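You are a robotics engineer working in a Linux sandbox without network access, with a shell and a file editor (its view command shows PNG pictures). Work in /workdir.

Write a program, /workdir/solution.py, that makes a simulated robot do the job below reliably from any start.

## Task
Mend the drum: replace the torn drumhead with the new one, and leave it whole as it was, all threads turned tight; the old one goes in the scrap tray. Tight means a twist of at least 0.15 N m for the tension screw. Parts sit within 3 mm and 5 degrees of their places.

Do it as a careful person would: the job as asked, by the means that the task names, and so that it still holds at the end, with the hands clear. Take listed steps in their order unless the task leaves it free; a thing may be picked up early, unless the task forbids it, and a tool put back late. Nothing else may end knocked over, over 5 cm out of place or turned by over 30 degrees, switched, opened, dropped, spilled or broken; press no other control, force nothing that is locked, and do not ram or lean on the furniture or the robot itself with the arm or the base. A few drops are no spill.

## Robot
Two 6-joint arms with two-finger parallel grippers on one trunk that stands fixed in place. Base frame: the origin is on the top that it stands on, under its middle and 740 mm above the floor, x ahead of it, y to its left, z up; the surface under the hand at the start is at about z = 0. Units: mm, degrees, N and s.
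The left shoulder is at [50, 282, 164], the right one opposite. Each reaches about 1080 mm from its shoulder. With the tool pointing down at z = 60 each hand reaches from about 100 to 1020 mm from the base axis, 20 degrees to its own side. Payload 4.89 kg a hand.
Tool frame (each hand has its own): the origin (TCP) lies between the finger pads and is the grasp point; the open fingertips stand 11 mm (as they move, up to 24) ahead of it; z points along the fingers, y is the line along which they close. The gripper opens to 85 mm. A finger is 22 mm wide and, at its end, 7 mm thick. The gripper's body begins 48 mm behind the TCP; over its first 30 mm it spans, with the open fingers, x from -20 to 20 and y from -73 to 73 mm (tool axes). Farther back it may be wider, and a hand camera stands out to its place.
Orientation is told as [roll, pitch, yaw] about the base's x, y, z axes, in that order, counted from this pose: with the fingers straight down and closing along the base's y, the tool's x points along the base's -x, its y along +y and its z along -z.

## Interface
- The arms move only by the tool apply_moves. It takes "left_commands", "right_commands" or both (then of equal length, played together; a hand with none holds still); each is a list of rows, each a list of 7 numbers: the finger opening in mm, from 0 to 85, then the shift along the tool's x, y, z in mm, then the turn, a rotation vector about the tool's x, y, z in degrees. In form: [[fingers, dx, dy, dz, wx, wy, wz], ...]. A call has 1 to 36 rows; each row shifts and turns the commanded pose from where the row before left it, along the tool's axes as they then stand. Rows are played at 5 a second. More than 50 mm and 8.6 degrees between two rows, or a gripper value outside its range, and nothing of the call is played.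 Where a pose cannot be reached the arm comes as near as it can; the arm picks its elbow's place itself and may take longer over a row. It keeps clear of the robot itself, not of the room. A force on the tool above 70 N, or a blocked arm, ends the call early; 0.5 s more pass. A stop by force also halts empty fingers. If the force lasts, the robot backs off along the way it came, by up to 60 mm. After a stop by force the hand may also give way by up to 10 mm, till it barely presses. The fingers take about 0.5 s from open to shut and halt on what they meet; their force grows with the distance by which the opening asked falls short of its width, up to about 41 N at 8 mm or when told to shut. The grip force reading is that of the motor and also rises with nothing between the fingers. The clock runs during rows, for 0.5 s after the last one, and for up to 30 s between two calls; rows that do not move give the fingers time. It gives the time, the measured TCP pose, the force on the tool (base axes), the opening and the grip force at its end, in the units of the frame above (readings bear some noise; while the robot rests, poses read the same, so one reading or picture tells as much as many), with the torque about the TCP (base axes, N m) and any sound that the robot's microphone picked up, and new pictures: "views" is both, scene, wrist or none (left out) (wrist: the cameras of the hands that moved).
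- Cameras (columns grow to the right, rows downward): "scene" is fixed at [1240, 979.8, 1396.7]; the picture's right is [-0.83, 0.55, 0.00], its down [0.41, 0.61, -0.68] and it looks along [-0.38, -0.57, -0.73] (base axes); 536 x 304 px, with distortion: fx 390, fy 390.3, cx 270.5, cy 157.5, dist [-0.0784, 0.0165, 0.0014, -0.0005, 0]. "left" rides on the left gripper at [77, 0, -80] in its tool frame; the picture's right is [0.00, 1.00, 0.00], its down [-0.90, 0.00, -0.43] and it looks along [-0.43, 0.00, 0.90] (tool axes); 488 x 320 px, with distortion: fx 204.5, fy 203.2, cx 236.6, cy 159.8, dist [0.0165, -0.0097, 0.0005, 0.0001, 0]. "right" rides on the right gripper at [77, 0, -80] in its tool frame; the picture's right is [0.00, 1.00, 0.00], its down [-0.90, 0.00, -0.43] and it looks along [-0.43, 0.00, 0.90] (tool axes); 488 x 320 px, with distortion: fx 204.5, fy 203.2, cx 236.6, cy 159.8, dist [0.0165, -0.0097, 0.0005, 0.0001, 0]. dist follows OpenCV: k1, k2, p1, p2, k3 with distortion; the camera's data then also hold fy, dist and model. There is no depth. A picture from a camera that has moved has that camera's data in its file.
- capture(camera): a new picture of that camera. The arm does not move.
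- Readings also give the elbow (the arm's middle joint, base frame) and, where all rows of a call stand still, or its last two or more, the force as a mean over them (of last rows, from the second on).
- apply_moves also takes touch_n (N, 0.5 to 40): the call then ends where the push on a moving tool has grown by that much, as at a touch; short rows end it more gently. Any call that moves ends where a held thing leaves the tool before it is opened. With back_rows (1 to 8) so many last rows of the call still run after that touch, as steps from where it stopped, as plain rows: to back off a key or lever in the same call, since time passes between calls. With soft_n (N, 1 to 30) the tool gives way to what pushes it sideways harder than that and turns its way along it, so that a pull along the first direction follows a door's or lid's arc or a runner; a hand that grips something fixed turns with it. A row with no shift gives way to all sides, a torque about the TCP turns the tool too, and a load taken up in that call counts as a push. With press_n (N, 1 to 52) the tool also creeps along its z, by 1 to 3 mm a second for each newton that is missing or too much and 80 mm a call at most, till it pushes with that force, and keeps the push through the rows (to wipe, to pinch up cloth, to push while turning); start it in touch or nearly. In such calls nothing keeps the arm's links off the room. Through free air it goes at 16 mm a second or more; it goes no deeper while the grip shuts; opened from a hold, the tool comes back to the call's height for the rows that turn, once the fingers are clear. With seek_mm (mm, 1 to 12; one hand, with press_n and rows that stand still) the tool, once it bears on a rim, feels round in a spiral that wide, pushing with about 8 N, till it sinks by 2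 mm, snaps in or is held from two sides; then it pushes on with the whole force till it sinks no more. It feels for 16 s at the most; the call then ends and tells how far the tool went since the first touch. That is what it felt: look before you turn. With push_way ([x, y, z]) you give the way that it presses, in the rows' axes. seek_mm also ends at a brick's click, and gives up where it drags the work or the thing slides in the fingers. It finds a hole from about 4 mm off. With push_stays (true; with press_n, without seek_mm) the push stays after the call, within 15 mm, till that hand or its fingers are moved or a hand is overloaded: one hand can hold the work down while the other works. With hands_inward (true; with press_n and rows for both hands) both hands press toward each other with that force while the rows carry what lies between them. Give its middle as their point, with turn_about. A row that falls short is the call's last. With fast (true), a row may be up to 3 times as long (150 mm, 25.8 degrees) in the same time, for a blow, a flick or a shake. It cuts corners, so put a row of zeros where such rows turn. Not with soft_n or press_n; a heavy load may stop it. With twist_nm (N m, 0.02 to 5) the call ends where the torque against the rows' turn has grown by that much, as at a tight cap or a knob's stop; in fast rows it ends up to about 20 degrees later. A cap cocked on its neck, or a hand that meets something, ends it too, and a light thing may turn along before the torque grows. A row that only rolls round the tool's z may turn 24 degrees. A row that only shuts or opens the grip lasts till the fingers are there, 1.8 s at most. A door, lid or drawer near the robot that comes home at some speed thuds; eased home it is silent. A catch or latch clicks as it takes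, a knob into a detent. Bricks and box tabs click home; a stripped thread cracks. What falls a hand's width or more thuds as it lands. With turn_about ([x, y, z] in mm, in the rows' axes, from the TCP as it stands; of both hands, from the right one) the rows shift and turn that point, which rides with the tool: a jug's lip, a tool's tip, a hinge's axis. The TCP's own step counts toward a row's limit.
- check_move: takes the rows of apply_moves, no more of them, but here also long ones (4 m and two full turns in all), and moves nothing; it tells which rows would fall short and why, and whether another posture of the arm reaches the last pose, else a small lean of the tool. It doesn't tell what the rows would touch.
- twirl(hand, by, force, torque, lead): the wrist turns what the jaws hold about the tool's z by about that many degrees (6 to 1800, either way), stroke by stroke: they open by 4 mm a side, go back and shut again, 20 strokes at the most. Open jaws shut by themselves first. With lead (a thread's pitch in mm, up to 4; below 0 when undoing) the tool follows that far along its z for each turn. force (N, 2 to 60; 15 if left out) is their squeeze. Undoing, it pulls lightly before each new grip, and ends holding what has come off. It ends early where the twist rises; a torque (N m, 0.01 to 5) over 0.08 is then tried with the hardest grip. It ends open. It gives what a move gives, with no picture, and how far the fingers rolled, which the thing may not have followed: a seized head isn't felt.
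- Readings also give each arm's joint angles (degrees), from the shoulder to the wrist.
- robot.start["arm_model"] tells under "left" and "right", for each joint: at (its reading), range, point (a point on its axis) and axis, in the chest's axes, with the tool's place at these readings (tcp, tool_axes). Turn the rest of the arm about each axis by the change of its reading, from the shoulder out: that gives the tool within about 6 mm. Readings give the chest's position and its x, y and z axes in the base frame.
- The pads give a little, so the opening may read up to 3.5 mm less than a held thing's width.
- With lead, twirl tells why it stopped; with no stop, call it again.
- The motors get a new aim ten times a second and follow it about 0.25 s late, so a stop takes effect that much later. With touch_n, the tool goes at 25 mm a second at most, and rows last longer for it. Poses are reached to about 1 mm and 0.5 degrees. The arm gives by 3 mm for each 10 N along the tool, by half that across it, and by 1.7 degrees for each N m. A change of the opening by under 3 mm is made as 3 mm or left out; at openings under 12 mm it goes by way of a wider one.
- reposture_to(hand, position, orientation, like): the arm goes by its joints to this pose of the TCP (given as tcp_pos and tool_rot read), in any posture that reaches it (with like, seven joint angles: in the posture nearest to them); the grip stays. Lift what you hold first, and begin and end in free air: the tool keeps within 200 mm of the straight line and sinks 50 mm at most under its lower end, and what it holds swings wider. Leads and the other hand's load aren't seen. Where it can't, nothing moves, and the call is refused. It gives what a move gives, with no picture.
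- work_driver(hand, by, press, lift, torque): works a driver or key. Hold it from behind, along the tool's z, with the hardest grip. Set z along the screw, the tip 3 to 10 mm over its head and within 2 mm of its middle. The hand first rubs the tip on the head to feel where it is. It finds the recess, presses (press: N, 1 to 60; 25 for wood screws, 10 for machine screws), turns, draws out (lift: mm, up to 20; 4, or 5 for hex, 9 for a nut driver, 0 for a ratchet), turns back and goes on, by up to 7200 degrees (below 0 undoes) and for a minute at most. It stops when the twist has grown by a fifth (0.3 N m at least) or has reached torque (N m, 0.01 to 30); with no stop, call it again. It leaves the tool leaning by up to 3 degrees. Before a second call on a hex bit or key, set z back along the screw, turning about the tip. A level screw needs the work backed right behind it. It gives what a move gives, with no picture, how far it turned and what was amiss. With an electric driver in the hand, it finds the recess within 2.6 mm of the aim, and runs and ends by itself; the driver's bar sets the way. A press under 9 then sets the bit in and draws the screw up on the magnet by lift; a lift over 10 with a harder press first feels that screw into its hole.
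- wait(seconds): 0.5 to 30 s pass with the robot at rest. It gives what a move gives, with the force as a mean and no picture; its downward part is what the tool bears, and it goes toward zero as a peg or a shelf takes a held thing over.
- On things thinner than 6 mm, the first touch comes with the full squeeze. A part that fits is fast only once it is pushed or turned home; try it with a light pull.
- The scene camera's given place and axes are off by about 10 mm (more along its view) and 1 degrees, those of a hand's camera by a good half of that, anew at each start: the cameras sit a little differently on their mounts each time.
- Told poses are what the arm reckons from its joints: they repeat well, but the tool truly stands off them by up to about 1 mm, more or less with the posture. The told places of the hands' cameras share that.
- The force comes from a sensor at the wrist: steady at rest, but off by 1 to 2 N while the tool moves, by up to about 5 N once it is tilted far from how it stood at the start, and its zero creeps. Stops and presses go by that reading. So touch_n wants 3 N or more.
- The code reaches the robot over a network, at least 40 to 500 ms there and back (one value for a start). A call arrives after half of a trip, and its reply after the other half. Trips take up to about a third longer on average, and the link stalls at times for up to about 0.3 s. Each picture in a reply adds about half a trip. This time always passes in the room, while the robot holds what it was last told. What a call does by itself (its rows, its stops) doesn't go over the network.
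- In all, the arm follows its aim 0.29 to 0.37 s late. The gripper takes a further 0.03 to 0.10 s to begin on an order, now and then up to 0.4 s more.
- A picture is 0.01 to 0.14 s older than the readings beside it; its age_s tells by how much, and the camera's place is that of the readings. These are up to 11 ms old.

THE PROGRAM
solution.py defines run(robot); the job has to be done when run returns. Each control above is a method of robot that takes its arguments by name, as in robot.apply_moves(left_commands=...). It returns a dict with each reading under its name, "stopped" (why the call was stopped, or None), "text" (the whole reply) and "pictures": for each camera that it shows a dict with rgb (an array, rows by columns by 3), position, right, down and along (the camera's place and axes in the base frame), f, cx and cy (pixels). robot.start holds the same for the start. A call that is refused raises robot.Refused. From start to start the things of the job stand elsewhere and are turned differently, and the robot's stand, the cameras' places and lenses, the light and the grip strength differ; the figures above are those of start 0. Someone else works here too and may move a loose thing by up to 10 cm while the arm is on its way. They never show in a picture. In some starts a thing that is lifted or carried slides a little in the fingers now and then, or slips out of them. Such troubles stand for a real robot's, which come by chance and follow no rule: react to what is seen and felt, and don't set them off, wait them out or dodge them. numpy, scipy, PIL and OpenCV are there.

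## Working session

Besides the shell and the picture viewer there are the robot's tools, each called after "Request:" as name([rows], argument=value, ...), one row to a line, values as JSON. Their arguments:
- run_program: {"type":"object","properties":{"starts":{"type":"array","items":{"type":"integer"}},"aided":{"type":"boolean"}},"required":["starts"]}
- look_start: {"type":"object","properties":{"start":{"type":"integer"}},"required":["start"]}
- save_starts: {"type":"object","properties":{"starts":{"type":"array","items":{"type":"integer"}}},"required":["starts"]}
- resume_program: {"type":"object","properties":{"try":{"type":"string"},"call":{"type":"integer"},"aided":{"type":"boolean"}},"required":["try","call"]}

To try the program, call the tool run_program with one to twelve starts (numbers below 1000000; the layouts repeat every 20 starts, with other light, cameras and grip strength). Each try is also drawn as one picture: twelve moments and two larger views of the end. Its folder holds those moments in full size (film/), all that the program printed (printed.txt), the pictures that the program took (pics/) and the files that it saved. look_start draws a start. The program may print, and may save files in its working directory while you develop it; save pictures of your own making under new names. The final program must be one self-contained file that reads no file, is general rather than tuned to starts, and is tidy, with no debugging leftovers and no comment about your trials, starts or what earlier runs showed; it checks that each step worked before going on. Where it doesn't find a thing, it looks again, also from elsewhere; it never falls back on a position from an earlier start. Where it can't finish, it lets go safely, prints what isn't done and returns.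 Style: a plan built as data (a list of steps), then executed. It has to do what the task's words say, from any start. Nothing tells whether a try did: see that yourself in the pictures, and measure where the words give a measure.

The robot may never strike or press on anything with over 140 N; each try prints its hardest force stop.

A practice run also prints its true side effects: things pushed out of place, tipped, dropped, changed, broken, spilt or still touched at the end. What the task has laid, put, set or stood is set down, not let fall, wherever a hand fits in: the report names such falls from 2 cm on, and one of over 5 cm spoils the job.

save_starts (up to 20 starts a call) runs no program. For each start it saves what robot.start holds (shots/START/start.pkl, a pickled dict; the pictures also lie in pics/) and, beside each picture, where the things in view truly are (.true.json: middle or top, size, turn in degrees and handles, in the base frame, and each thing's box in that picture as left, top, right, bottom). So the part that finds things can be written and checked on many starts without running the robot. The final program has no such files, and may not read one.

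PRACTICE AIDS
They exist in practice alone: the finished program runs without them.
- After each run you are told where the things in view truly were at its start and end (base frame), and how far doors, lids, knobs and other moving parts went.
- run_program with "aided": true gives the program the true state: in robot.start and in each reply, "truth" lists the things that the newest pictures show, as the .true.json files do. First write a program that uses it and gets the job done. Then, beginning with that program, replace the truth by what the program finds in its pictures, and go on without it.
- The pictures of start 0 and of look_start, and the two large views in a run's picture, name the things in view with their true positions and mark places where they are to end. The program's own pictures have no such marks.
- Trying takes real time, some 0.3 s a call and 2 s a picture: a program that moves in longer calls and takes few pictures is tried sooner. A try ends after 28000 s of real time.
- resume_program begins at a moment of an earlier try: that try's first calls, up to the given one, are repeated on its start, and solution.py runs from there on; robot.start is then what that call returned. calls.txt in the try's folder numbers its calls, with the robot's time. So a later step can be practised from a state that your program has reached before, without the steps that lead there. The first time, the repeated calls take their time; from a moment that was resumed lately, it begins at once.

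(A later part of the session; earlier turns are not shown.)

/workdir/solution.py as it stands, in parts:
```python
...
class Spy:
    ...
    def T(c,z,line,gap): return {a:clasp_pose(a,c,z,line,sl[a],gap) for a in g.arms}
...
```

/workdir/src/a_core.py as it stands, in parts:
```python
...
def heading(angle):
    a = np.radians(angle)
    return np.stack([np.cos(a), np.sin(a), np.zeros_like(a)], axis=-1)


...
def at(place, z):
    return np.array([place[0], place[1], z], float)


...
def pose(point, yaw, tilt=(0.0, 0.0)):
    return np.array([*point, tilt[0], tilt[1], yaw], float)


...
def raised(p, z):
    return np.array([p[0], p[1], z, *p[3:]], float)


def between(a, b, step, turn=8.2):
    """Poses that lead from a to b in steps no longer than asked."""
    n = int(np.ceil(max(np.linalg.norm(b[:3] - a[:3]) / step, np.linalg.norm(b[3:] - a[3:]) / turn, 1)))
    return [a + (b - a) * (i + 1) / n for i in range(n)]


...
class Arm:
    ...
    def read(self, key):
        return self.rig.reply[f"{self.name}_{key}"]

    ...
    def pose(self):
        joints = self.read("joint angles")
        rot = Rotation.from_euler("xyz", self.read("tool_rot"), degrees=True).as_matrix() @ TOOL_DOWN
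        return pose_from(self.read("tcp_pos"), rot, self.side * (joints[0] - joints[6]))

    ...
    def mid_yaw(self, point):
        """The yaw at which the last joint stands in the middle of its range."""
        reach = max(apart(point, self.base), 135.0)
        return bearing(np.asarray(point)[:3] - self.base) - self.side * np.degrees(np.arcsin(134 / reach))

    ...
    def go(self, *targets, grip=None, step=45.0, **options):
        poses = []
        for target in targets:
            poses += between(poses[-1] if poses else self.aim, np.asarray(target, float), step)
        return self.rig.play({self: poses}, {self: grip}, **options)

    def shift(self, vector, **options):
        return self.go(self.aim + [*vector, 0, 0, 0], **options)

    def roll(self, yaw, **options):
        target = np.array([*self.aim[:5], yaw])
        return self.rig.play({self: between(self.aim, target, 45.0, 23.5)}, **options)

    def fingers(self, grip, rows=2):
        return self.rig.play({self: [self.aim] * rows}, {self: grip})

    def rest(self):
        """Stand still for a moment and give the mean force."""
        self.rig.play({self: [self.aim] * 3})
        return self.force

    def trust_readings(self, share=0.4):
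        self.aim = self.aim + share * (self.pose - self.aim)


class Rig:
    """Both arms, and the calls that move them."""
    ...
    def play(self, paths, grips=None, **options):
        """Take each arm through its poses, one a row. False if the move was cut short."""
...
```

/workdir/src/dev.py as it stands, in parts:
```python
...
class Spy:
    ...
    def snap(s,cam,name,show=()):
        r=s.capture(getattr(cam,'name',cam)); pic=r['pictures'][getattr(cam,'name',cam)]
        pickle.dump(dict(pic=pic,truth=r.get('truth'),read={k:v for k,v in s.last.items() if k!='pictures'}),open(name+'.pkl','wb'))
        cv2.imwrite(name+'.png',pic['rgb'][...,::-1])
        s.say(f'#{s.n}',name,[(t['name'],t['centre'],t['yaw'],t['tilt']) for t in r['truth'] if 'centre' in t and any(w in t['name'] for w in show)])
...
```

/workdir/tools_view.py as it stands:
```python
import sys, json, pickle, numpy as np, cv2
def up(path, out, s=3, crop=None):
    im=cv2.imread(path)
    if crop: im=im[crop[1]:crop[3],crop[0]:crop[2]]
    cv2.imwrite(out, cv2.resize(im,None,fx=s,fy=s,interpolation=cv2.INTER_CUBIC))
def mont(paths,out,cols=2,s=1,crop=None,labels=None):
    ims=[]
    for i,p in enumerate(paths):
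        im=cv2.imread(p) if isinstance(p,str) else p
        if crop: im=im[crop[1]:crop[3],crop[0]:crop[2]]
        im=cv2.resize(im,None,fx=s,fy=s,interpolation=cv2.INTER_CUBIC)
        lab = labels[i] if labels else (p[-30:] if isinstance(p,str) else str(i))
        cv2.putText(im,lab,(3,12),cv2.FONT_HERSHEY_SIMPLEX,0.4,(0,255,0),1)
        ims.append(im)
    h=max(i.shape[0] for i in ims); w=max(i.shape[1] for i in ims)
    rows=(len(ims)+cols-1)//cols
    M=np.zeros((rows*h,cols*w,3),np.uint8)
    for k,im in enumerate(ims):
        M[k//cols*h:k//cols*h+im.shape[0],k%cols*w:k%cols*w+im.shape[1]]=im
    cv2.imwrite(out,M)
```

```bash
cd /workdir; cat > lg.py <<'EOF'
import sys,re
for l in open(f'runs/{sys.argv[1]}/log.txt').read().split('\n')[int(sys.argv[2]) if len(sys.argv)>2 else 0:int(sys.argv[3]) if len(sys.argv)>3 else None]:
    print(re.sub(r"[\[\],'()]",'',l).replace('drumhead','head').replace('small drum','drum').replace('tension ','')[:190])
EOF
python lg.py 012_start0 | awk 'NR<20 || NR>32' ; python -c "
from tools_view import *
d='runs/012_start0/'
N=['r0','r2','r3','shell0','shell1','shell2','r4','r5','r6','r7','s2','s3']
mont([d+n+'.png' for n in N],'v/a.png',cols=3,s=1.0,labels=N)
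"
```

```text
#1 s0 torn head 575.0 -75.0 158.0 90.0 0 scrap tray 468.0 286.0 14.0 83.0 0
#2 r0 torn head 575.0 -75.0 158.0 90.0 0 scrap tray 468.0 286.0 14.0 83.0 0
#3 t=443.9 l 407.6 359.6 167.4 0.0 -0.1 -51.7 F -3.2 2.7 0.4 T 0.19 -0.06 0.03 o 22.3 0.1 
#3 t=443.9 r 526.7 212.4 170.5 -0.1 0.0 -51.6 F 2.6 -4.1 0.2 T 0.01 -0.06 0.06 o 22.3 0.1 
#4 t=445.2 l 407.6 359.5 167.4 0.0 0.1 -51.7 F -3.13 2.86 0.47 T 0.2 -0.1 0.02 o 22.3 0.1 
#4 t=445.2 r 526.7 212.4 170.4 -0.1 0.1 -51.6 F 2.89 -4.27 -0.02 T 0.03 -0.01 0.06 o 22.3 0.3 
#5 r1 torn head 467.0 286.0 157.0 129.0 1 scrap tray 468.0 286.0 14.0 83.0 0
#6 t=447.1 l 407.7 359.2 58.8 0.0 0.1 -51.7 F -3.6 4.4 0.0 T 0.08 -0.07 0.05 o 22.3 0.3 
#6 t=447.1 r 526.7 212.5 62.0 -0.1 0.1 -51.6 F 3.4 -5.0 0.5 T -0.03 0.01 0.11 o 22.3 0.7 
#7 t=448.5 l 407.7 359.2 58.8 0.0 0.1 -51.7 F -3.64 4.69 0.02 T 0.04 -0.06 0.06 o 22.3 0.4 
#7 t=448.5 r 526.7 212.5 61.9 -0.1 0.0 -51.6 F 3.33 -4.83 0.19 T -0.05 -0.01 0.1 o 22.3 0.2 
#8 t=450.0 l 407.5 359.6 29.4 0.0 0.1 -51.7 F -4.7 3.6 4.8 T 0.09 -0.06 0.06 o 22.3 0.2 
#8 t=450.0 r 526.5 212.5 31.3 -0.1 0.1 -51.6 F 2.9 -4.0 0.7 T -0.1 -0.01 0.09 o 22.3 0.4 
#9 t=451.4 l 407.5 359.6 29.4 0.0 0.1 -51.7 F -4.52 3.32 4.8 T 0.17 -0.02 0.05 o 22.3 0.7 
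#9 t=451.4 r 526.5 212.6 31.3 -0.1 0.1 -51.6 F 3.04 -4.12 0.6 T -0.1 0.02 0.1 o 22.3 0.3 
#10 r2 torn head 467.0 286.0 19.0 130.0 1 scrap tray 468.0 286.0 14.0 83.0 0
#11 t=452.4 l 406.2 361.8 29.5 0.1 -0.2 -51.8 F 0.7 -2.4 3.5 T 0.18 -0.06 0.01 o 22.3 0.4 
#11 t=452.4 r 529.1 209.9 31.3 0.0 0.3 -51.7 F 0.0 0.1 0.5 T -0.01 0.0 0.02 o 22.3 0.0 
#12 t=453.8 l 405.9 362.0 29.5 0.1 -0.2 -51.8 F 0.48 -2.09 3.17 T 0.09 -0.05 0.01 o 22.3 0.1 
#24 t=469.7 l 399.2 -2.1 249.6 0.4 -0.1 0.4 F -1.0 -0.4 1.1 T 0.05 -0.14 0.0 o 21.6 0.0 
#24 t=469.7 r 547.2 -290.2 170.8 -9.8 0.2 9.9 F -0.3 -0.1 0.6 T 0.02 -0.06 0.03 o 21.6 0.1 
#25 t=472.1 l 342.0 -329.7 164.6 -10.1 -9.8 12.0 F 0.1 -1.0 0.9 T 0.13 0.03 0.01 o 21.6 0.0 
#25 t=472.1 r 547.2 -290.3 170.7 -9.8 0.1 9.9 F -0.4 -0.3 0.9 T 0.05 -0.07 0.03 o 21.6 0.1 
#26 s1 
#27 t=473.6 l 342.6 -329.7 45.7 -10.3 -9.8 12.0 F -0.3 -0.4 1.3 T 0.07 -0.01 0.03 o 21.6 0.0 
#27 t=473.6 r 547.0 -289.3 51.7 -9.8 0.2 9.9 F 0.1 -0.4 1.1 T 0.08 0.0 0.02 o 21.6 0.0 
#28 t=475.0 l 342.7 -329.7 45.8 -10.3 -9.8 12.0 F -0.22 -0.76 1.24 T 0.14 -0.04 0.05 o 21.6 0.1 
#28 t=475.0 r 547.1 -289.4 51.9 -9.8 0.1 9.9 F -0.06 -0.22 1.11 T 0.05 -0.05 0.03 o 21.6 0.2 
#29 s2 new head 446.0 -312.0 40.0 84.0 0 drum leaflet 202.0 -76.0 133.0 91.0 0
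#30 r4 new head 446.0 -312.0 40.0 84.0 0
#31 t=476.3 l 349.6 -328.5 45.9 -10.3 -9.8 12.0 F -0.4 -0.5 1.6 T 0.09 -0.01 0.03 o 21.6 0.0 
#31 t=476.3 r 541.3 -290.8 51.6 -9.8 0.1 9.9 F 0.4 -0.1 0.5 T 0.03 0.05 -0.01 o 21.6 0.0 
#32 t=477.6 l 349.7 -328.5 45.9 -10.3 -9.8 12.0 F -0.11 -0.49 1.44 T 0.12 0.02 0.03 o 21.6 0.1 
#32 t=477.6 r 541.1 -290.8 51.5 -9.8 0.1 9.9 F 0.29 -0.06 0.31 T 0.03 0.01 0.01 o 21.6 0.0 
#33 t=478.6 l 350.4 -328.2 46.0 -10.3 -9.8 12.0 F -2.5 -1.5 1.3 T 0.14 0.04 0.0 o 21.6 0.0 
#33 t=478.6 r 539.1 -291.1 51.9 -9.8 0.0 9.9 F 2.8 0.6 0.5 T 0.02 -0.01 0.05 o 21.6 0.1 
#34 t=479.9 l 350.5 -328.2 46.0 -10.3 -9.7 12.0 F -2.63 -1.46 1.19 T 0.12 0.0 0.01 o 21.6 0.5 
#34 t=479.9 r 539.0 -291.2 51.9 -9.8 0.0 10.0 F 2.9 0.4 0.44 T 0.06 0.0 0.05 o 21.6 0.0 
#35 t=480.8 l 351.1 -328.1 46.2 -10.3 -9.6 11.9 F -6.4 -2.3 1.3 T 0.15 0.05 -0.02 o 21.6 0.1 
#35 t=480.8 r 539.2 -291.4 52.5 -9.8 -0.2 10.0 F 6.3 1.3 0.3 T 0.01 -0.03 0.08 o 21.6 0.0 
#36 t=482.2 l 351.1 -328.1 46.1 -10.3 -9.6 11.9 F -6.22 -2.09 1.15 T 0.16 0.09 -0.03 o 21.6 0.0 
#36 t=482.2 r 539.2 -291.4 52.6 -9.8 -0.2 10.0 F 6.12 1.04 0.2 T 0.01 -0.07 0.1 o 21.6 0.3 
#37 t=483.1 l 350.5 -328.2 45.8 -10.3 -9.5 11.8 F -9.2 -2.3 2.0 T 0.11 0.1 -0.03 o 21.6 0.1 
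#37 t=483.1 r 538.1 -291.0 52.8 -9.8 -0.3 10.1 F 9.7 1.6 0.4 T 0.02 -0.08 0.13 o 21.6 0.1 
#38 t=484.4 l 350.5 -328.2 45.8 -10.3 -9.4 11.8 F -9.23 -2.43 1.86 T 0.09 0.14 -0.03 o 21.6 0.1 
#38 t=484.4 r 538.1 -290.9 52.8 -9.8 -0.4 10.1 F 9.48 1.52 0.66 T 0.02 -0.09 0.13 o 21.6 0.1 
#39 t=486.5 l 350.5 -328.9 145.0 -10.3 -9.4 11.7 F -11.1 -2.7 0.0 T 0.1 0.11 -0.07 o 21.6 0.0 
#39 t=486.5 r 538.1 -292.0 151.5 -9.8 -0.4 10.1 F 10.7 1.9 0.1 T 0.01 -0.18 0.14 o 21.6 0.3 
#40 t=487.9 l 350.5 -328.9 144.9 -10.3 -9.3 11.7 F -11.05 -2.58 0.18 T 0.11 0.12 -0.08 o 21.6 0.0 
#40 t=487.9 r 538.1 -292.0 151.6 -9.8 -0.4 10.1 F 10.9 1.73 0.07 T -0.01 -0.13 0.13 o 21.6 0.1 
#41 r5 new head 446.0 -313.0 139.0 84.0 0
#42 l5 new head 446.0 -313.0 139.0 84.0 0
#43 t=493.7 l 610.5 14.5 144.1 -10.2 -9.6 -108.2 F 2.6 8.3 0.0 T 0.27 -0.11 -0.15 o 21.6 0.0 
#43 t=493.7 r 546.2 -165.4 149.9 -10.1 -0.6 -110.0 F -1.7 -9.9 0.2 T -0.03 0.19 0.07 o 22.1 0.1 
#44 t=495.1 l 610.5 14.6 144.2 -10.2 -9.7 -108.3 F 2.69 8.83 -0.1 T 0.19 -0.08 -0.16 o 21.6 0.4 
#44 t=495.1 r 546.2 -165.3 149.9 -10.2 -0.5 -110.0 F -1.89 -10.19 0.2 T -0.06 0.17 0.08 o 22.1 0.3 
#45 r6 drum 575.0 -76.0 50.0 91.0 0 new head 575.0 -76.0 138.0 -37.0 1
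#46 s3 new head 575.0 -76.0 138.0 -37.0 1 drum leaflet 202.0 -76.0 133.0 91.0 0
#47 t=496.6 l 611.1 14.2 118.0 -10.2 -9.6 -108.3 F 2.4 11.1 -0.4 T 0.19 -0.21 -0.15 o 21.6 0.0 
#47 t=496.6 r 545.9 -165.0 124.5 -10.2 -0.6 -110.0 F -2.4 -11.4 0.7 T -0.15 0.17 0.06 o 22.1 0.4 
#48 t=497.9 l 611.2 14.3 117.9 -10.1 -9.6 -108.3 F 2.17 11.26 -0.32 T 0.15 -0.25 -0.14 o 21.6 0.4 
#48 t=497.9 r 545.9 -164.9 124.4 -10.2 -0.6 -110.0 F -2.48 -11.39 0.7 T -0.14 0.17 0.07 o 22.1 0.1 
#49 t=498.9 l 610.8 14.5 114.8 -10.1 -9.6 -108.3 F 2.4 10.1 -0.3 T 0.17 -0.16 -0.16 o 21.6 0.8 
#49 t=498.9 r 545.7 -165.1 121.7 -10.2 -0.6 -110.0 F -2.3 -10.3 0.9 T -0.14 0.15 0.09 o 22.1 0.1 
#50 t=500.2 l 611.1 14.8 114.8 -10.1 -9.6 -108.3 F 2.67 10.61 -0.36 T 0.22 -0.18 -0.17 o 21.6 0.1 
#50 t=500.2 r 546.0 -164.7 121.2 -10.2 -0.6 -110.0 F -2.71 -11.16 0.85 T -0.1 0.15 0.07 o 22.1 0.3 
#51 r7 drum 575.0 -76.0 50.0 91.0 0 new head 575.0 -75.0 109.0 -37.0 1
#52 t=501.3 l 610.9 14.2 112.1 -10.2 -9.6 -108.3 F 2.8 11.5 0.2 T 0.15 -0.18 -0.15 o 21.6 0.8 
#52 t=501.3 r 545.6 -165.3 119.0 -10.2 -0.6 -110.0 F -2.4 -11.6 0.8 T -0.11 0.19 0.07 o 22.1 0.3 
#53 t=502.6 l 610.9 14.4 112.1 -10.2 -9.6 -108.3 F 2.92 11.78 -0.2 T 0.16 -0.19 -0.16 o 21.6 1.1 
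#53 t=502.6 r 545.8 -165.1 118.5 -10.2 -0.6 -110.0 F -2.56 -11.77 0.57 T -0.14 0.22 0.08 o 22.1 0.3 
#54 r7 drum 575.0 -76.0 50.0 91.0 0 new head 575.0 -75.0 107.0 -37.0 1
#55 t=503.7 l 611.3 14.3 109.2 -10.2 -9.6 -108.3 F 2.4 10.9 -0.2 T 0.18 -0.17 -0.17 o 21.6 0.7 
#55 t=503.7 r 545.7 -165.0 115.3 -10.2 -0.6 -110.0 F -2.2 -11.4 0.8 T -0.11 0.19 0.06 o 22.1 0.2 
#56 t=505.0 l 611.4 14.4 109.2 -10.2 -9.6 -108.3 F 2.35 10.94 -0.04 T 0.18 -0.19 -0.16 o 21.6 0.3 
#56 t=505.0 r 545.8 -164.9 115.3 -10.2 -0.6 -110.0 F -2.43 -10.92 0.75 T -0.18 0.13 0.08 o 22.1 0.2 
#57 r7 drum 575.0 -76.0 50.0 91.0 0 new head 575.0 -75.0 103.0 -38.0 1
#58 t=506.2 l 611.3 14.2 106.7 -10.1 -9.6 -108.3 F 2.6 11.6 -0.1 T 0.19 -0.2 -0.17 o 21.6 0.3 
#58 t=506.2 r 545.3 -165.4 111.5 -10.2 -0.6 -110.0 F -2.7 -12.0 0.3 T -0.12 0.16 0.06 o 22.1 0.1 
#59 t=507.5 l 611.3 14.3 106.7 -10.1 -9.6 -108.3 F 2.46 11.67 -0.27 T 0.2 -0.24 -0.17 o 21.6 0.0 
#59 t=507.5 r 545.3 -165.3 111.4 -10.2 -0.6 -110.0 F -2.8 -11.95 0.41 T -0.1 0.14 0.05 o 22.1 0.4 
#60 r7 drum 575.0 -76.0 50.0 91.0 0 new head 575.0 -76.0 100.0 -38.0 1
#61 t=508.6 l 610.1 14.6 103.1 -10.1 -9.6 -108.3 F 3.2 11.4 -0.5 T 0.25 -0.15 -0.18 o 21.6 0.3 
#61 t=508.6 r 545.5 -165.0 108.4 -10.2 -0.7 -110.0 F -3.1 -12.1 0.5 T -0.12 0.14 0.1 o 22.1 0.2 
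#62 t=509.9 l 610.1 14.6 103.1 -10.1 -9.6 -108.3 F 3.31 11.56 -0.46 T 0.19 -0.14 -0.18 o 21.6 0.2 
#62 t=509.9 r 545.5 -165.0 108.3 -10.2 -0.7 -110.0 F -3.03 -11.99 0.67 T -0.17 0.16 0.11 o 22.1 0.6 
#63 r7 drum 575.0 -76.0 50.0 91.0 0 new head 575.0 -75.0 97.0 -37.0 1
#64 t=511.0 l 610.4 14.6 100.6 -10.1 -9.6 -108.3 F 3.5 11.8 0.0 T 0.16 -0.1 -0.17 o 21.6 0.2 
#64 t=511.0 r 545.4 -165.0 105.3 -10.2 -0.6 -110.0 F -2.5 -12.1 1.0 T -0.11 0.19 0.09 o 22.1 0.7 
#65 t=512.4 l 610.3 14.6 100.5 -10.1 -9.6 -108.3 F 3.62 11.77 0.09 T 0.16 -0.11 -0.17 o 21.6 0.2 
#65 t=512.4 r 545.4 -165.1 105.3 -10.2 -0.7 -110.0 F -2.72 -12.09 0.91 T -0.12 0.18 0.08 o 22.1 0.5 
#66 r7 drum 575.0 -76.0 50.0 91.0 0 new head 575.0 -75.0 94.0 -37.0 1
#67 t=513.4 l 610.5 14.6 98.5 -10.1 -9.6 -108.3 F 4.2 11.9 0.5 T 0.17 -0.06 -0.18 o 21.6 0.3 
#67 t=513.4 r 545.5 -165.1 103.9 -10.1 -0.7 -110.0 F -2.4 -11.7 2.0 T -0.26 0.11 0.12 o 22.1 0.2 
#68 t=514.8 l 610.5 14.6 98.4 -10.1 -9.6 -108.3 F 3.9 11.86 0.24 T 0.18 -0.07 -0.19 o 21.6 0.4 
#68 t=514.8 r 545.4 -165.0 103.9 -10.1 -0.7 -110.0 F -2.5 -12.35 1.76 T -0.17 0.12 0.1 o 22.1 0.5 
#69 r7 drum 575.0 -76.0 50.0 91.0 0 new head 575.0 -75.0 93.0 -37.0 0
#70 t=515.9 l 610.4 14.3 97.8 -10.1 -9.6 -108.3 F 2.9 12.4 3.8 T 0.15 -0.08 -0.19 o 22.1 1.3 
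#70 t=515.9 r 545.5 -165.1 103.7 -10.1 -0.6 -110.0 F -3.5 -12.5 4.5 T -0.13 0.12 0.11 o 22.1 0.5 
#71 t=517.3 l 610.4 14.3 97.8 -10.2 -9.7 -108.3 F 3.03 12.4 3.86 T 0.15 -0.07 -0.19 o 22.1 1.0 
#71 t=517.3 r 545.5 -165.1 103.7 -10.1 -0.6 -110.0 F -3.28 -12.65 4.76 T -0.1 0.12 0.09 o 22.1 0.0 
#72 r7 drum 575.0 -76.0 50.0 91.0 0 new head 575.0 -75.0 92.0 -37.0 0
```

View /workdir/v/a.png

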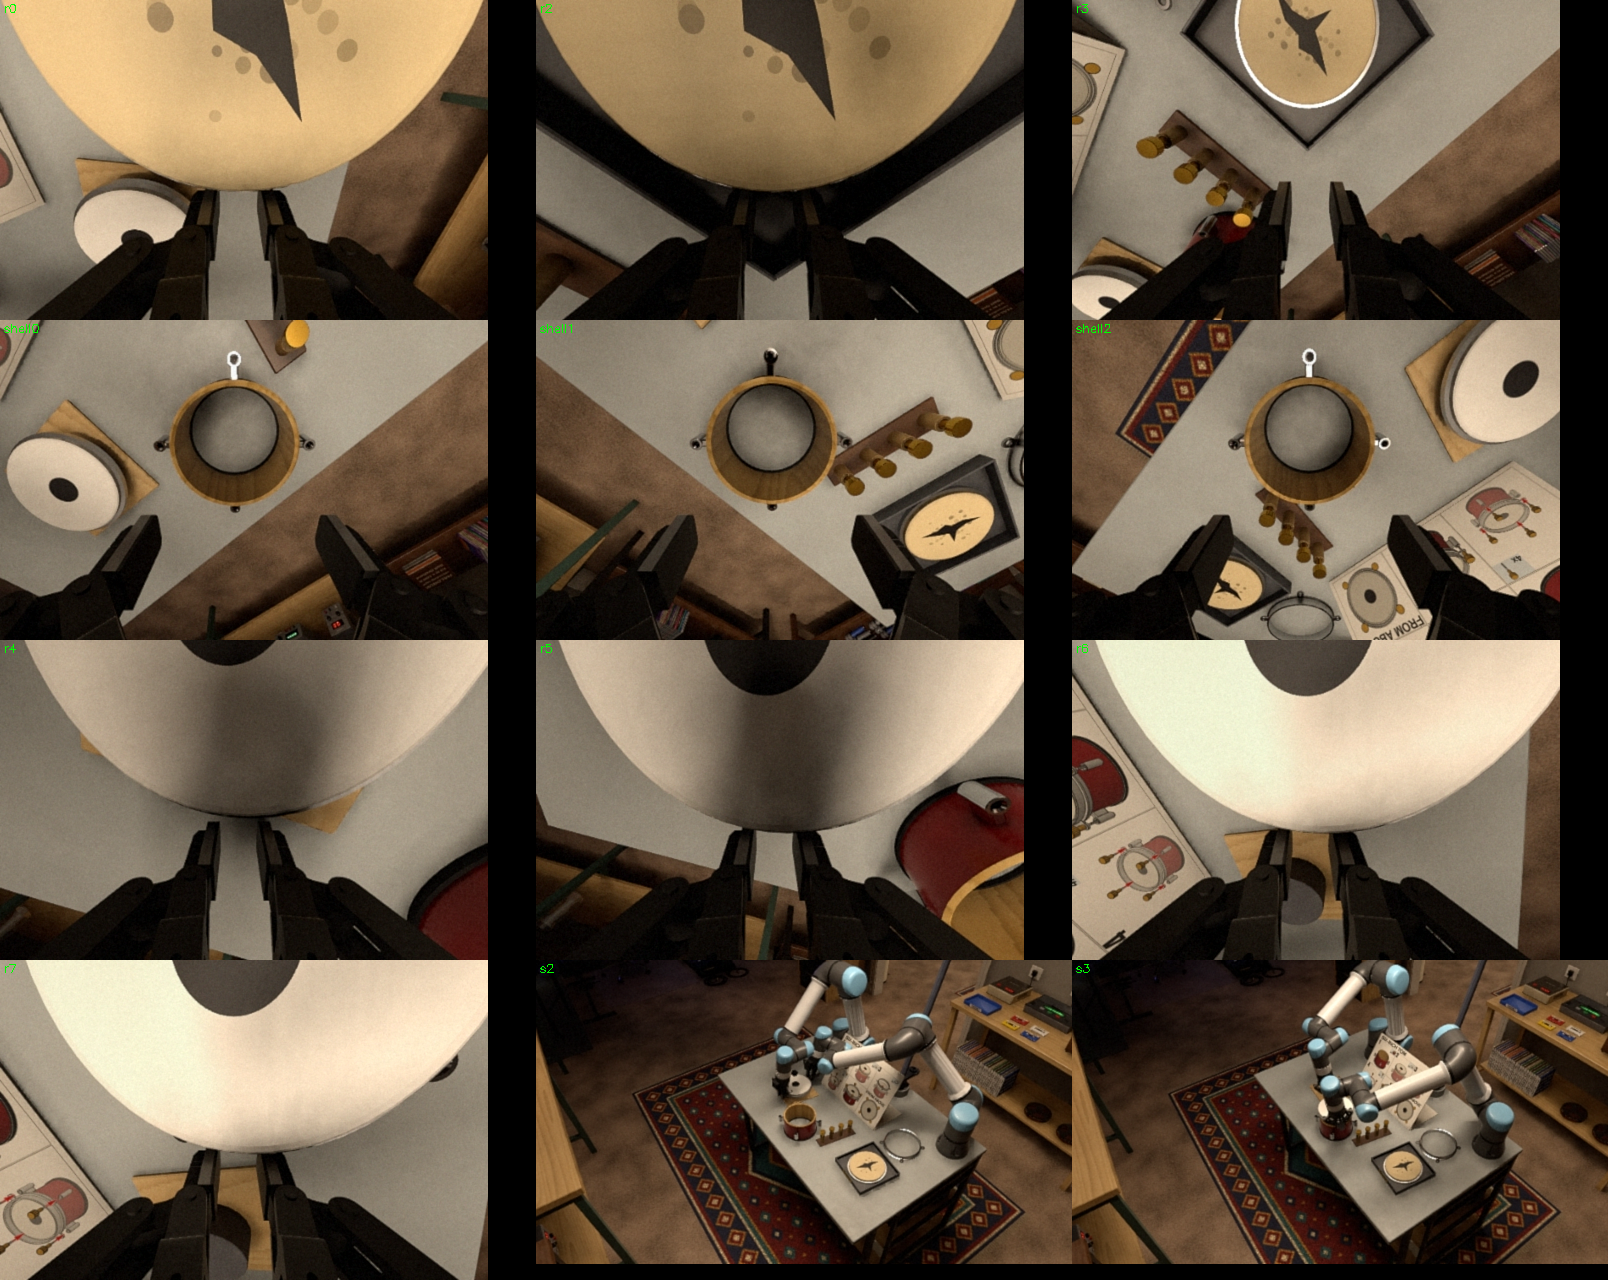

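```bash
cd /workdir; tail -1 runs/012_start0/calls.txt; cat > dev/e12.py <<'EOF'
def both(g,T,step=45,**k):
    n=max(len(between(a.aim,p,step)) for a,p in T.items())
    return g.play({a:[a.aim+(p-a.aim)*(i+1)/n for i in range(n)] for a,p in T.items()},**k)
def settle(a,t):
    for i in range(3):
        e=t-a.pose
        if np.abs(e[:2]).max()<0.5 and np.abs(e[3:]).max()<.25: break
        a.go(a.aim+e*.8)
def run(robot):
    S=Spy(robot); g=Rig(S); L,R=g.left,g.right
    c=np.array([575.3,-75.6,91.]); hp=np.array([244,279.2,0.])
    d=heading(70); both(g,{L:L.aim+[*(9*d),0,0,1],R:R.aim-[*(9*d),0,0,0]})
    both(g,{a:raised(a.aim,200) for a in g.arms})
    both(g,{L:pose([500,150,230],-90),R:pose([430,-286,330],0)}); L.trust_readings(1); R.trust_readings(1)
    L.go(pose(at(c,260),-90),grip=85); S.snap(L,'new_on',['new','small']); L.roll(-135); S.snap(L,'new_on2'); L.roll(-90)
    L.go(pose([326,279.2,200],-90),grip=25); L.go(raised(L.aim,50)); settle(L,pose([326,279.2,50],-90)); L.go(raised(L.aim,33)); L.fingers(0,3); L.go(raised(L.aim,200)); S.snap(L,'h',['hoop'])
    w=at(c,0)+82*heading(c[2])
    L.go(pose(at(w,200),1)); t=pose(at(w,145),1); L.go(t); settle(L,t); L.rest(); S.snap(L,'h2',['hoop','new'])
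    for i in range(8):
        L.shift([0,0,-3]); L.rest(); S.snap(L,'h3',['hoop','small'])
    L.fingers(25); L.go(raised(L.aim,260)); L.go(pose(at(c,260),-90),grip=85); S.snap(L,'h4',['hoop','small','new']); L.roll(-135); S.snap(L,'h5'); L.roll(-90)
    # screw from the far hole
    s=np.array([536.,53.]); y=81-180
    L.go(pose(at(s,200),y),grip=36); t=pose(at(s,110),y); L.go(t); settle(L,t); S.snap(L,'p0',['screw']); L.go(raised(L.aim,88)); L.fingers(0,3); L.rest(); L.go(raised(L.aim,230)); S.snap(L,'p1',['screw'])
    w=at(c,0)+96*heading(c[2]-45)
    L.go(pose(at(w,230),y)); t=pose(at(w,190),y); L.go(t); settle(L,t); L.rest(); S.snap(L,'p2',['screw'])
    L.go(raised(L.aim,130),touch_n=4); L.rest(); S.snap(L,'p3',['screw','small','hoop'])
EOF
cat src/a_core.py src/b_plan.py src/dev.py dev/e12.py > solution.py
```

```text
278 517.4 s capture
```

Request:
resume_program(try="012_start0", call=278, aided=true)

```text
start 0: the program ran to its end; ended at 595 s after 72 calls; force stops 0; side effects: tom thumb screw3 is still touched; picture: runs/013_start0/film.png
truly, at the start (base frame, mm): small drum middle [576.0, -76.0, 50.0], turned 91.0 degrees; new drumhead middle [446.0, -312.0, 40.0], turned 84.0 degrees; drum hoop middle [576.0, -76.0, 102.0], turned 91.0 degrees; tension screw middle [506.0, -9.0, 94.0], turned 91.0 degrees; tension screw middle [509.0, -145.0, 94.0], turned 91.0 degrees; tension screw middle [645.0, -142.0, 94.0], turned 91.0 degrees; tension screw middle [642.0, -6.0, 94.0], turned 91.0 degrees; torn drumhead middle [576.0, -76.0, 92.0], turned 91.0 degrees; scrap tray top [468.0, 286.0, 5.0], turned 83.0 degrees; scrap tray middle [468.0, 286.0, 14.0], turned 83.0 degrees; screw stand middle [466.0, 64.0, 23.0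], turned 81.0 degrees; drumhead stand middle [446.0, -312.0, 24.0], turned 84.0 degrees
truly, at the end (base frame, mm): small drum middle [575.0, -76.0, 50.0], turned 91.0 degrees; new drumhead middle [576.0, -76.0, 92.0], turned -37.0 degrees; drum hoop middle [577.0, -76.0, 102.0], turned 91.0 degrees; tension screw middle [490.0, 61.0, 41.0], turned 6.0 degrees; tension screw middle [395.0, 76.0, 41.0], turned -40.0 degrees; tension screw middle [442.0, 68.0, 41.0], turned -35.0 degrees; tension screw middle [642.0, -7.0, 100.0], turned 5.0 degrees; torn drumhead middle [465.0, 288.0, 14.0], turned 129.0 degrees; scrap tray top [466.0, 288.0, 5.0], turned 83.0 degrees; screw stand middle [466.0, 65.0, 23.0], turned 81.0 degrees; drumhead stand middle [446.0, -312.0, 24.0], turned 84.0 degrees; scrap tray middle [466.0, 288.0, 14.0], turned 83.0 degrees; drum leaflet middle [202.0, -76.0, 133.0], turned 91.0 degrees
```

```bash
cd /workdir; python lg.py 013_start0 14 ; python -c "
from tools_view import *
d='runs/013_start0/'
N=['new_on','new_on2','h2','h4','h5','p0','p1','p2','p3']
mont([d+n+'.png' for n in N],'v/a.png',cols=3,s=1.0,labels=N)
"
```

```text
#12 t=534.1 l 325.8 279.7 33.7 0.3 -0.1 -90.0 F -0.6 -0.9 1.6 T 0.11 -0.1 0.01 o 24.8 0.1 
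#13 t=535.7 l 325.8 279.7 33.8 0.2 -0.1 -90.0 F -0.86 -0.86 1.78 T 0.05 -0.07 0.04 o 4.8 38.6 
#14 t=537.2 l 326.0 279.0 200.7 0.5 -0.1 -90.0 F -0.5 -0.6 -0.6 T 0.07 -0.23 -0.01 o 4.8 38.5 
#15 h drum hoop 245.0 279.0 175.0 0.0 2
#16 t=540.5 l 573.3 5.9 199.6 0.3 0.2 0.5 F -0.4 0.0 -0.8 T 0.14 -0.06 0.0 o 4.8 38.4 
#17 t=541.6 l 573.2 6.6 144.4 0.3 0.2 0.4 F -0.6 -0.1 -1.0 T 0.15 -0.09 0.0 o 4.8 38.4 
#18 t=542.6 l 574.3 6.1 145.4 -0.1 -0.4 1.3 F -0.1 -0.9 -1.3 T 0.27 -0.01 0.01 o 4.8 38.6 
#19 t=543.5 l 573.1 6.7 144.8 0.0 0.3 0.8 F -0.6 -0.4 -0.7 T 0.2 -0.09 0.01 o 4.8 38.7 
#20 t=544.5 l 574.0 6.3 145.1 0.0 -0.1 1.3 F -1.1 -0.7 -0.9 T 0.23 -0.16 0.0 o 4.8 38.0 
#21 t=545.8 l 574.0 6.3 145.1 0.0 -0.1 1.3 F -1.07 -0.57 -0.98 T 0.19 -0.13 -0.01 o 4.8 38.2 
#22 h2 new head 575.0 -76.0 92.0 -37.0 0 drum hoop 576.0 -75.0 119.0 91.0 1
#23 t=546.9 l 574.0 6.2 141.6 0.0 -0.1 1.3 F -0.8 -0.5 -0.3 T 0.2 -0.13 0.01 o 4.8 38.3 
#24 t=548.2 l 573.9 6.2 141.6 0.0 -0.1 1.3 F -1.1 -0.73 -0.61 T 0.27 -0.2 0.01 o 4.8 38.6 
#25 h3 drum 575.0 -76.0 50.0 91.0 0 drum hoop 576.0 -75.0 116.0 91.0 1
#26 t=549.3 l 573.9 6.4 139.0 0.0 -0.1 1.3 F -1.0 -0.5 -1.0 T 0.22 -0.14 0.01 o 4.8 38.0 
#27 t=550.6 l 573.9 6.4 139.1 0.0 -0.1 1.3 F -0.94 -0.29 -0.85 T 0.22 -0.14 0.01 o 4.8 38.2 
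#28 h3 drum 575.0 -76.0 50.0 91.0 0 drum hoop 576.0 -75.0 113.0 91.0 1
#29 t=551.7 l 573.8 6.5 135.8 0.0 -0.1 1.3 F -0.8 -0.4 -0.4 T 0.21 -0.11 0.01 o 4.8 38.3 
#30 t=553.0 l 573.8 6.5 135.8 0.0 -0.1 1.3 F -0.56 -0.24 -0.72 T 0.17 -0.13 0.01 o 4.8 39.1 
#31 h3 drum 575.0 -76.0 50.0 91.0 0 drum hoop 576.0 -75.0 110.0 91.0 1
#32 t=554.1 l 573.9 6.5 132.9 0.0 -0.1 1.3 F -0.7 -0.7 0.1 T 0.23 -0.1 0.0 o 4.8 38.6 
#33 t=555.5 l 573.9 6.5 133.1 0.0 -0.1 1.3 F -0.65 -0.44 0.06 T 0.16 -0.05 0.0 o 4.8 38.4 
#34 h3 drum 575.0 -76.0 50.0 91.0 0 drum hoop 576.0 -75.0 107.0 91.0 1
#35 t=556.6 l 574.7 6.0 129.9 0.0 -0.1 1.3 F -1.0 -0.4 0.1 T 0.18 -0.13 -0.01 o 4.8 38.9 
#36 t=557.9 l 574.7 6.0 130.0 0.0 -0.1 1.3 F -1.1 -0.46 0.12 T 0.17 -0.17 -0.01 o 4.8 38.3 
#37 h3 drum 575.0 -76.0 50.0 91.0 0 drum hoop 577.0 -75.0 104.0 91.0 1
#38 t=559.0 l 574.8 6.0 127.5 -0.3 -0.1 1.3 F -0.6 -1.6 0.7 T 0.16 -0.11 0.0 o 4.8 38.5 
#39 t=560.3 l 574.8 6.0 127.5 -0.2 -0.1 1.3 F -0.48 -1.37 0.5 T 0.16 -0.08 0.01 o 4.8 38.4 
#40 h3 drum 575.0 -76.0 50.0 91.0 0 drum hoop 577.0 -75.0 103.0 91.0 0
#41 t=561.4 l 574.8 6.1 126.3 -0.2 -0.1 1.3 F -1.7 -0.4 5.8 T 0.15 0.0 0.0 o 4.8 38.1 
#42 t=562.7 l 574.9 6.0 126.3 -0.2 -0.1 1.3 F -1.05 -0.78 5.26 T 0.2 -0.23 -0.03 o 4.8 38.5 
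#43 h3 drum 575.0 -76.0 50.0 91.0 0 drum hoop 577.0 -76.0 102.0 91.0 0
#44 t=563.9 l 574.8 6.1 126.3 -0.3 -0.2 1.3 F -1.0 -1.3 12.0 T 0.16 -0.26 0.0 o 4.8 38.3 
#45 t=565.2 l 574.7 6.1 126.3 -0.3 -0.2 1.3 F -0.72 -1.55 11.67 T 0.15 -0.29 0.02 o 4.8 38.3 
#46 h3 drum 575.0 -76.0 50.0 91.0 0 drum hoop 577.0 -75.0 102.0 91.0 0
#47 t=567.6 l 574.6 6.2 126.3 -0.2 -0.2 1.3 F -0.81 -0.37 1.52 T 0.03 -0.08 0.01 o 24.8 0.1 
#48 t=569.1 l 573.5 5.6 259.8 -0.2 -0.2 1.3 F -0.7 -0.3 1.0 T 0.03 -0.09 -0.01 o 24.8 0.0 
#49 t=572.2 l 573.8 -76.4 259.3 0.0 0.4 -90.3 F -0.9 -0.3 1.5 T 0.03 -0.12 0.0 o 85.2 0.0 
#50 h4 drum 575.0 -76.0 50.0 91.0 0 new head 575.0 -76.0 92.0 -37.0 0 drum hoop 577.0 -76.0 102.0 91.0 0
#51 t=573.5 l 574.2 -75.7 259.7 -0.1 0.0 -135.3 F -0.9 -0.8 1.1 T 0.1 -0.13 0.0 o 85.2 0.0 
#52 h5 
#53 t=574.9 l 574.0 -76.0 259.6 0.0 0.0 -90.1 F -0.4 -0.7 0.8 T 0.1 -0.07 0.01 o 85.2 0.0 
#54 t=576.4 l 535.6 52.6 199.8 0.2 -0.1 -99.1 F -0.9 -0.2 1.0 T 0.02 -0.15 0.01 o 36.4 0.0 
#55 t=577.5 l 535.3 53.0 109.8 0.0 0.1 -99.1 F -1.2 -1.0 1.6 T 0.12 -0.17 0.01 o 36.4 0.0 
#56 t=578.4 l 536.2 52.5 110.1 0.1 0.1 -99.1 F -0.8 -1.3 1.8 T 0.17 -0.12 0.01 o 36.4 0.0 
#57 t=579.4 l 535.8 53.6 109.8 0.1 0.1 -99.1 F -0.7 -1.0 1.4 T 0.13 -0.09 0.01 o 36.4 0.0 
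#58 t=580.3 l 536.2 52.4 109.7 0.1 0.1 -99.1 F -0.7 -0.1 1.7 T 0.0 -0.11 0.01 o 36.4 0.0 
#59 p0 screw 490.0 60.0 41.0 6.0 1 screw 395.0 76.0 41.0 -40.0 2 screw 443.0 68.0 41.0 -35.0 0 screw 536.0 53.0 43.0 5.0 0 screw stand 466.0 64.0 23.0 81.0 0
#60 t=581.4 l 535.7 52.8 88.2 0.1 0.1 -99.1 F -1.3 -0.7 1.3 T 0.1 -0.19 0.0 o 36.4 0.1 
#61 t=582.9 l 535.7 52.8 88.5 0.1 0.1 -99.1 F -0.88 -1.03 1.43 T 0.2 -0.12 0.0 o 24.0 41.2 
#62 t=584.2 l 535.7 52.8 88.5 0.1 0.1 -99.1 F -0.82 -0.99 1.51 T 0.16 -0.15 0.0 o 24.0 41.2 
#63 t=585.8 l 535.7 53.0 230.3 0.1 0.1 -99.1 F -0.8 -0.1 0.1 T 0.01 -0.12 -0.01 o 24.0 40.6 
#64 p1 screw 490.0 61.0 41.0 6.0 1 screw 395.0 76.0 41.0 -40.0 2 screw 442.0 68.0 41.0 -35.0 0 screw 536.0 53.0 184.0 5.0 1 screw stand 466.0 65.0 23.0 81.0 0
#65 t=587.3 l 641.3 -7.7 229.4 0.1 0.1 -99.1 F -0.9 -0.4 0.4 T 0.04 -0.14 0.0 o 24.0 40.6 
#66 t=588.2 l 641.4 -7.6 189.6 0.1 0.1 -99.1 F -0.3 -0.2 0.7 T 0.01 -0.06 0.01 o 24.0 40.7 
#67 t=589.2 l 641.8 -6.5 189.7 0.1 0.1 -99.1 F -0.4 -0.2 0.7 T 0.01 -0.08 0.01 o 24.0 40.9 
#68 t=590.5 l 641.8 -6.6 189.7 0.1 0.1 -99.1 F -0.4 -0.15 1.03 T -0.01 -0.06 0.0 o 24.0 40.6 
#69 p2 screw 490.0 61.0 41.0 6.0 1 screw 395.0 76.0 41.0 -40.0 2 screw 442.0 68.0 41.0 -35.0 0 screw 642.0 -7.0 144.0 5.0 1 screw stand 466.0 65.0 23.0 81.0 0
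#70 t=593.5 l 641.7 -6.6 145.6 0.1 0.0 -99.1 F -1.1 -1.1 2.3 T 0.07 -0.13 0.0 o 24.0 41.2 {touch_n: 4} stopped in row 2 left hand: TOUCH
#71 t=594.8 l 641.7 -6.6 145.6 0.1 0.0 -99.1 F -0.62 -0.73 1.99 T -0.06 -0.07 0.0 o 24.0 40.8 
#72 p3 drum 575.0 -76.0 50.0 91.0 0 drum hoop 577.0 -76.0 102.0 91.0 0 screw 490.0 61.0 41.0 6.0 1 screw 395.0 76.0 41.0 -40.0 2 screw 442.0 68.0 41.0 -35.0 0 screw 642.0 -7.0 100.0 5.0 0 sc
```

View /workdir/v/a.png

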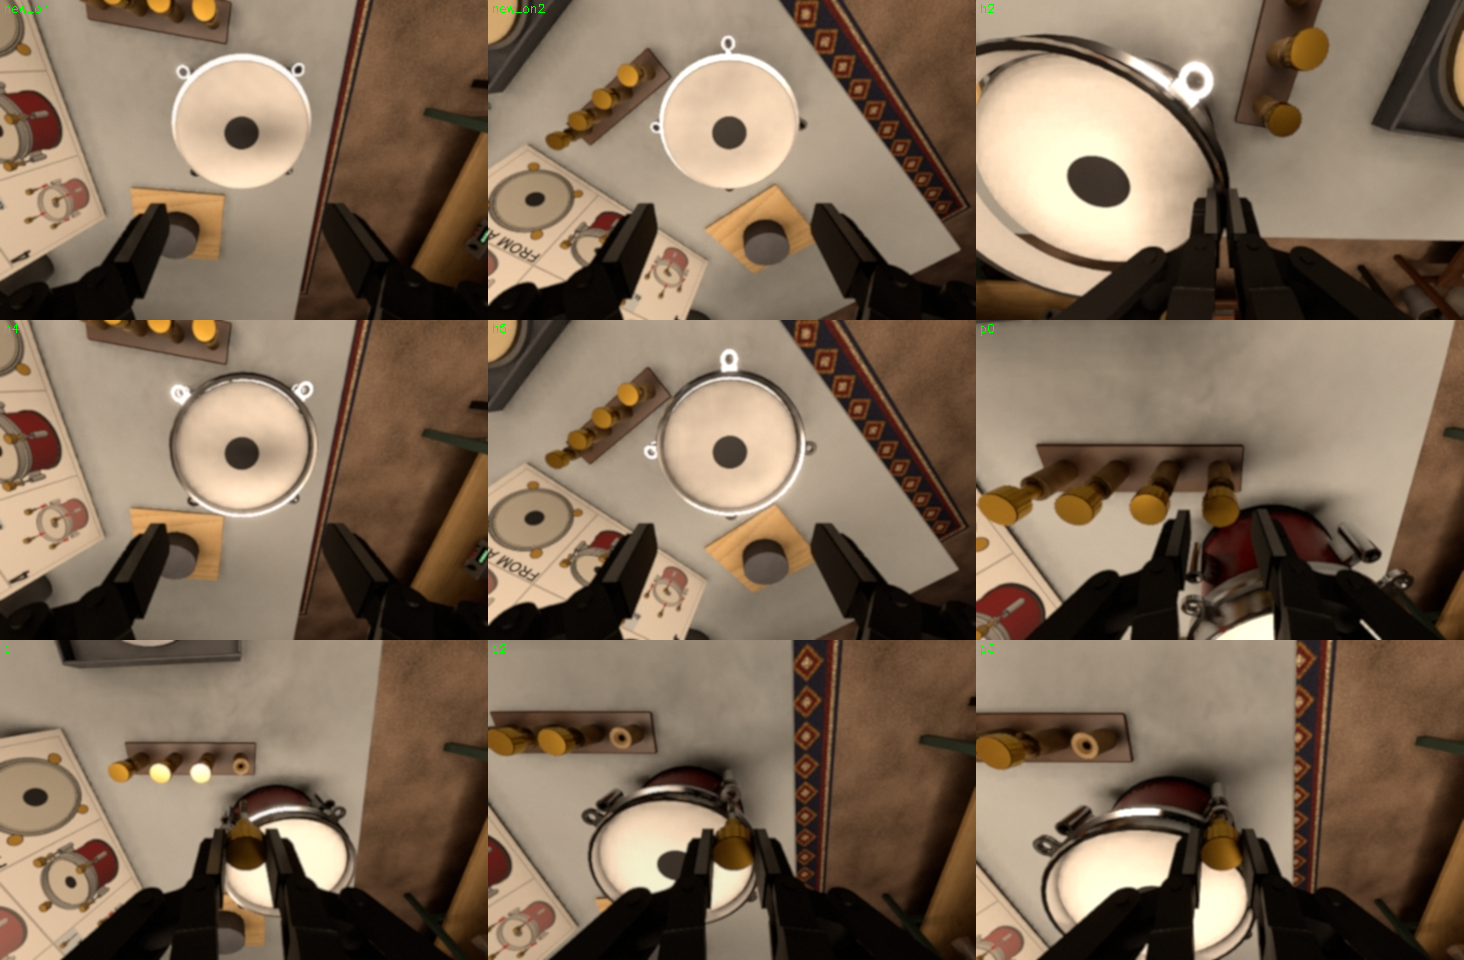

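```bash
cd /workdir; tail -1 runs/013_start0/calls.txt; cat > dev/e13.py <<'EOF'
def run(robot):
    S=Spy(robot); g=Rig(S); L,R=g.left,g.right; L.grip=0
    mid=L.mid_yaw(L.aim)
    def stroke(to,**k):
        t=L.aim.copy(); t[2]-=(t[5]-to)/360; t[5]=to
        return g.play({L:between(L.aim,t,45,23.5)},**k)
    L.shift([0,0,-0.7]); stroke(mid-160); L.rest(); S.snap(L,'a',['tension'])
    for i in range(9):
        L.fingers(36); L.roll(mid+160); L.fingers(0)
        ok=stroke(mid-160,twist_nm=0.08); L.rest(); S.snap(L,'a',['tension','small'])
        if not ok: break
    L.fingers(36); L.roll(mid+160); L.fingers(0); L.rest()
    for i in range(24):
        stroke(L.aim[5]-6); L.rest()
        if i%3==2: S.snap(L,'a',['hoop','small'])
        if abs(L.twist)>0.7: break
    L.fingers(36); S.snap(L,'a',['hoop','small','tension'])
EOF
cat src/a_core.py src/b_plan.py src/dev.py dev/e13.py > solution.py
```

```text
350 594.9 s capture
```

Request:
resume_program(try="013_start0", call=350, aided=true)

```text
start 0: the program ran to its end; ended at 734 s after 102 calls; force stops 0; side effects: none; picture: runs/014_start0/film.png
truly, at the start (base frame, mm): small drum middle [576.0, -76.0, 50.0], turned 91.0 degrees; new drumhead middle [446.0, -312.0, 40.0], turned 84.0 degrees; drum hoop middle [576.0, -76.0, 102.0], turned 91.0 degrees; tension screw middle [506.0, -9.0, 94.0], turned 91.0 degrees; tension screw middle [509.0, -145.0, 94.0], turned 91.0 degrees; tension screw middle [645.0, -142.0, 94.0], turned 91.0 degrees; tension screw middle [642.0, -6.0, 94.0], turned 91.0 degrees; torn drumhead middle [576.0, -76.0, 92.0], turned 91.0 degrees; scrap tray top [468.0, 286.0, 5.0], turned 83.0 degrees; scrap tray middle [468.0, 286.0, 14.0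], turned 83.0 degrees; screw stand middle [466.0, 64.0, 23.0], turned 81.0 degrees; drumhead stand middle [446.0, -312.0, 24.0], turned 84.0 degrees
truly, at the end (base frame, mm): small drum middle [572.0, -77.0, 50.0], turned 92.0 degrees; new drumhead middle [571.0, -76.0, 92.0], turned -36.0 degrees; drum hoop middle [571.0, -76.0, 102.0], turned 92.0 degrees; tension screw middle [490.0, 61.0, 41.0], turned 6.0 degrees; tension screw middle [395.0, 76.0, 41.0], turned -40.0 degrees; tension screw middle [442.0, 68.0, 41.0], turned -35.0 degrees; tension screw middle [637.0, -6.0, 94.0], turned -130.0 degrees; torn drumhead middle [465.0, 288.0, 14.0], turned 129.0 degrees; scrap tray top [466.0, 288.0, 5.0], turned 83.0 degrees; screw stand middle [466.0, 65.0, 23.0], turned 81.0 degrees; drumhead stand middle [446.0, -312.0, 24.0], turned 84.0 degrees; scrap tray middle [466.0, 288.0, 14.0], turned 83.0 degrees; drum leaflet middle [202.0, -76.0, 133.0], turned 91.0 degrees
```

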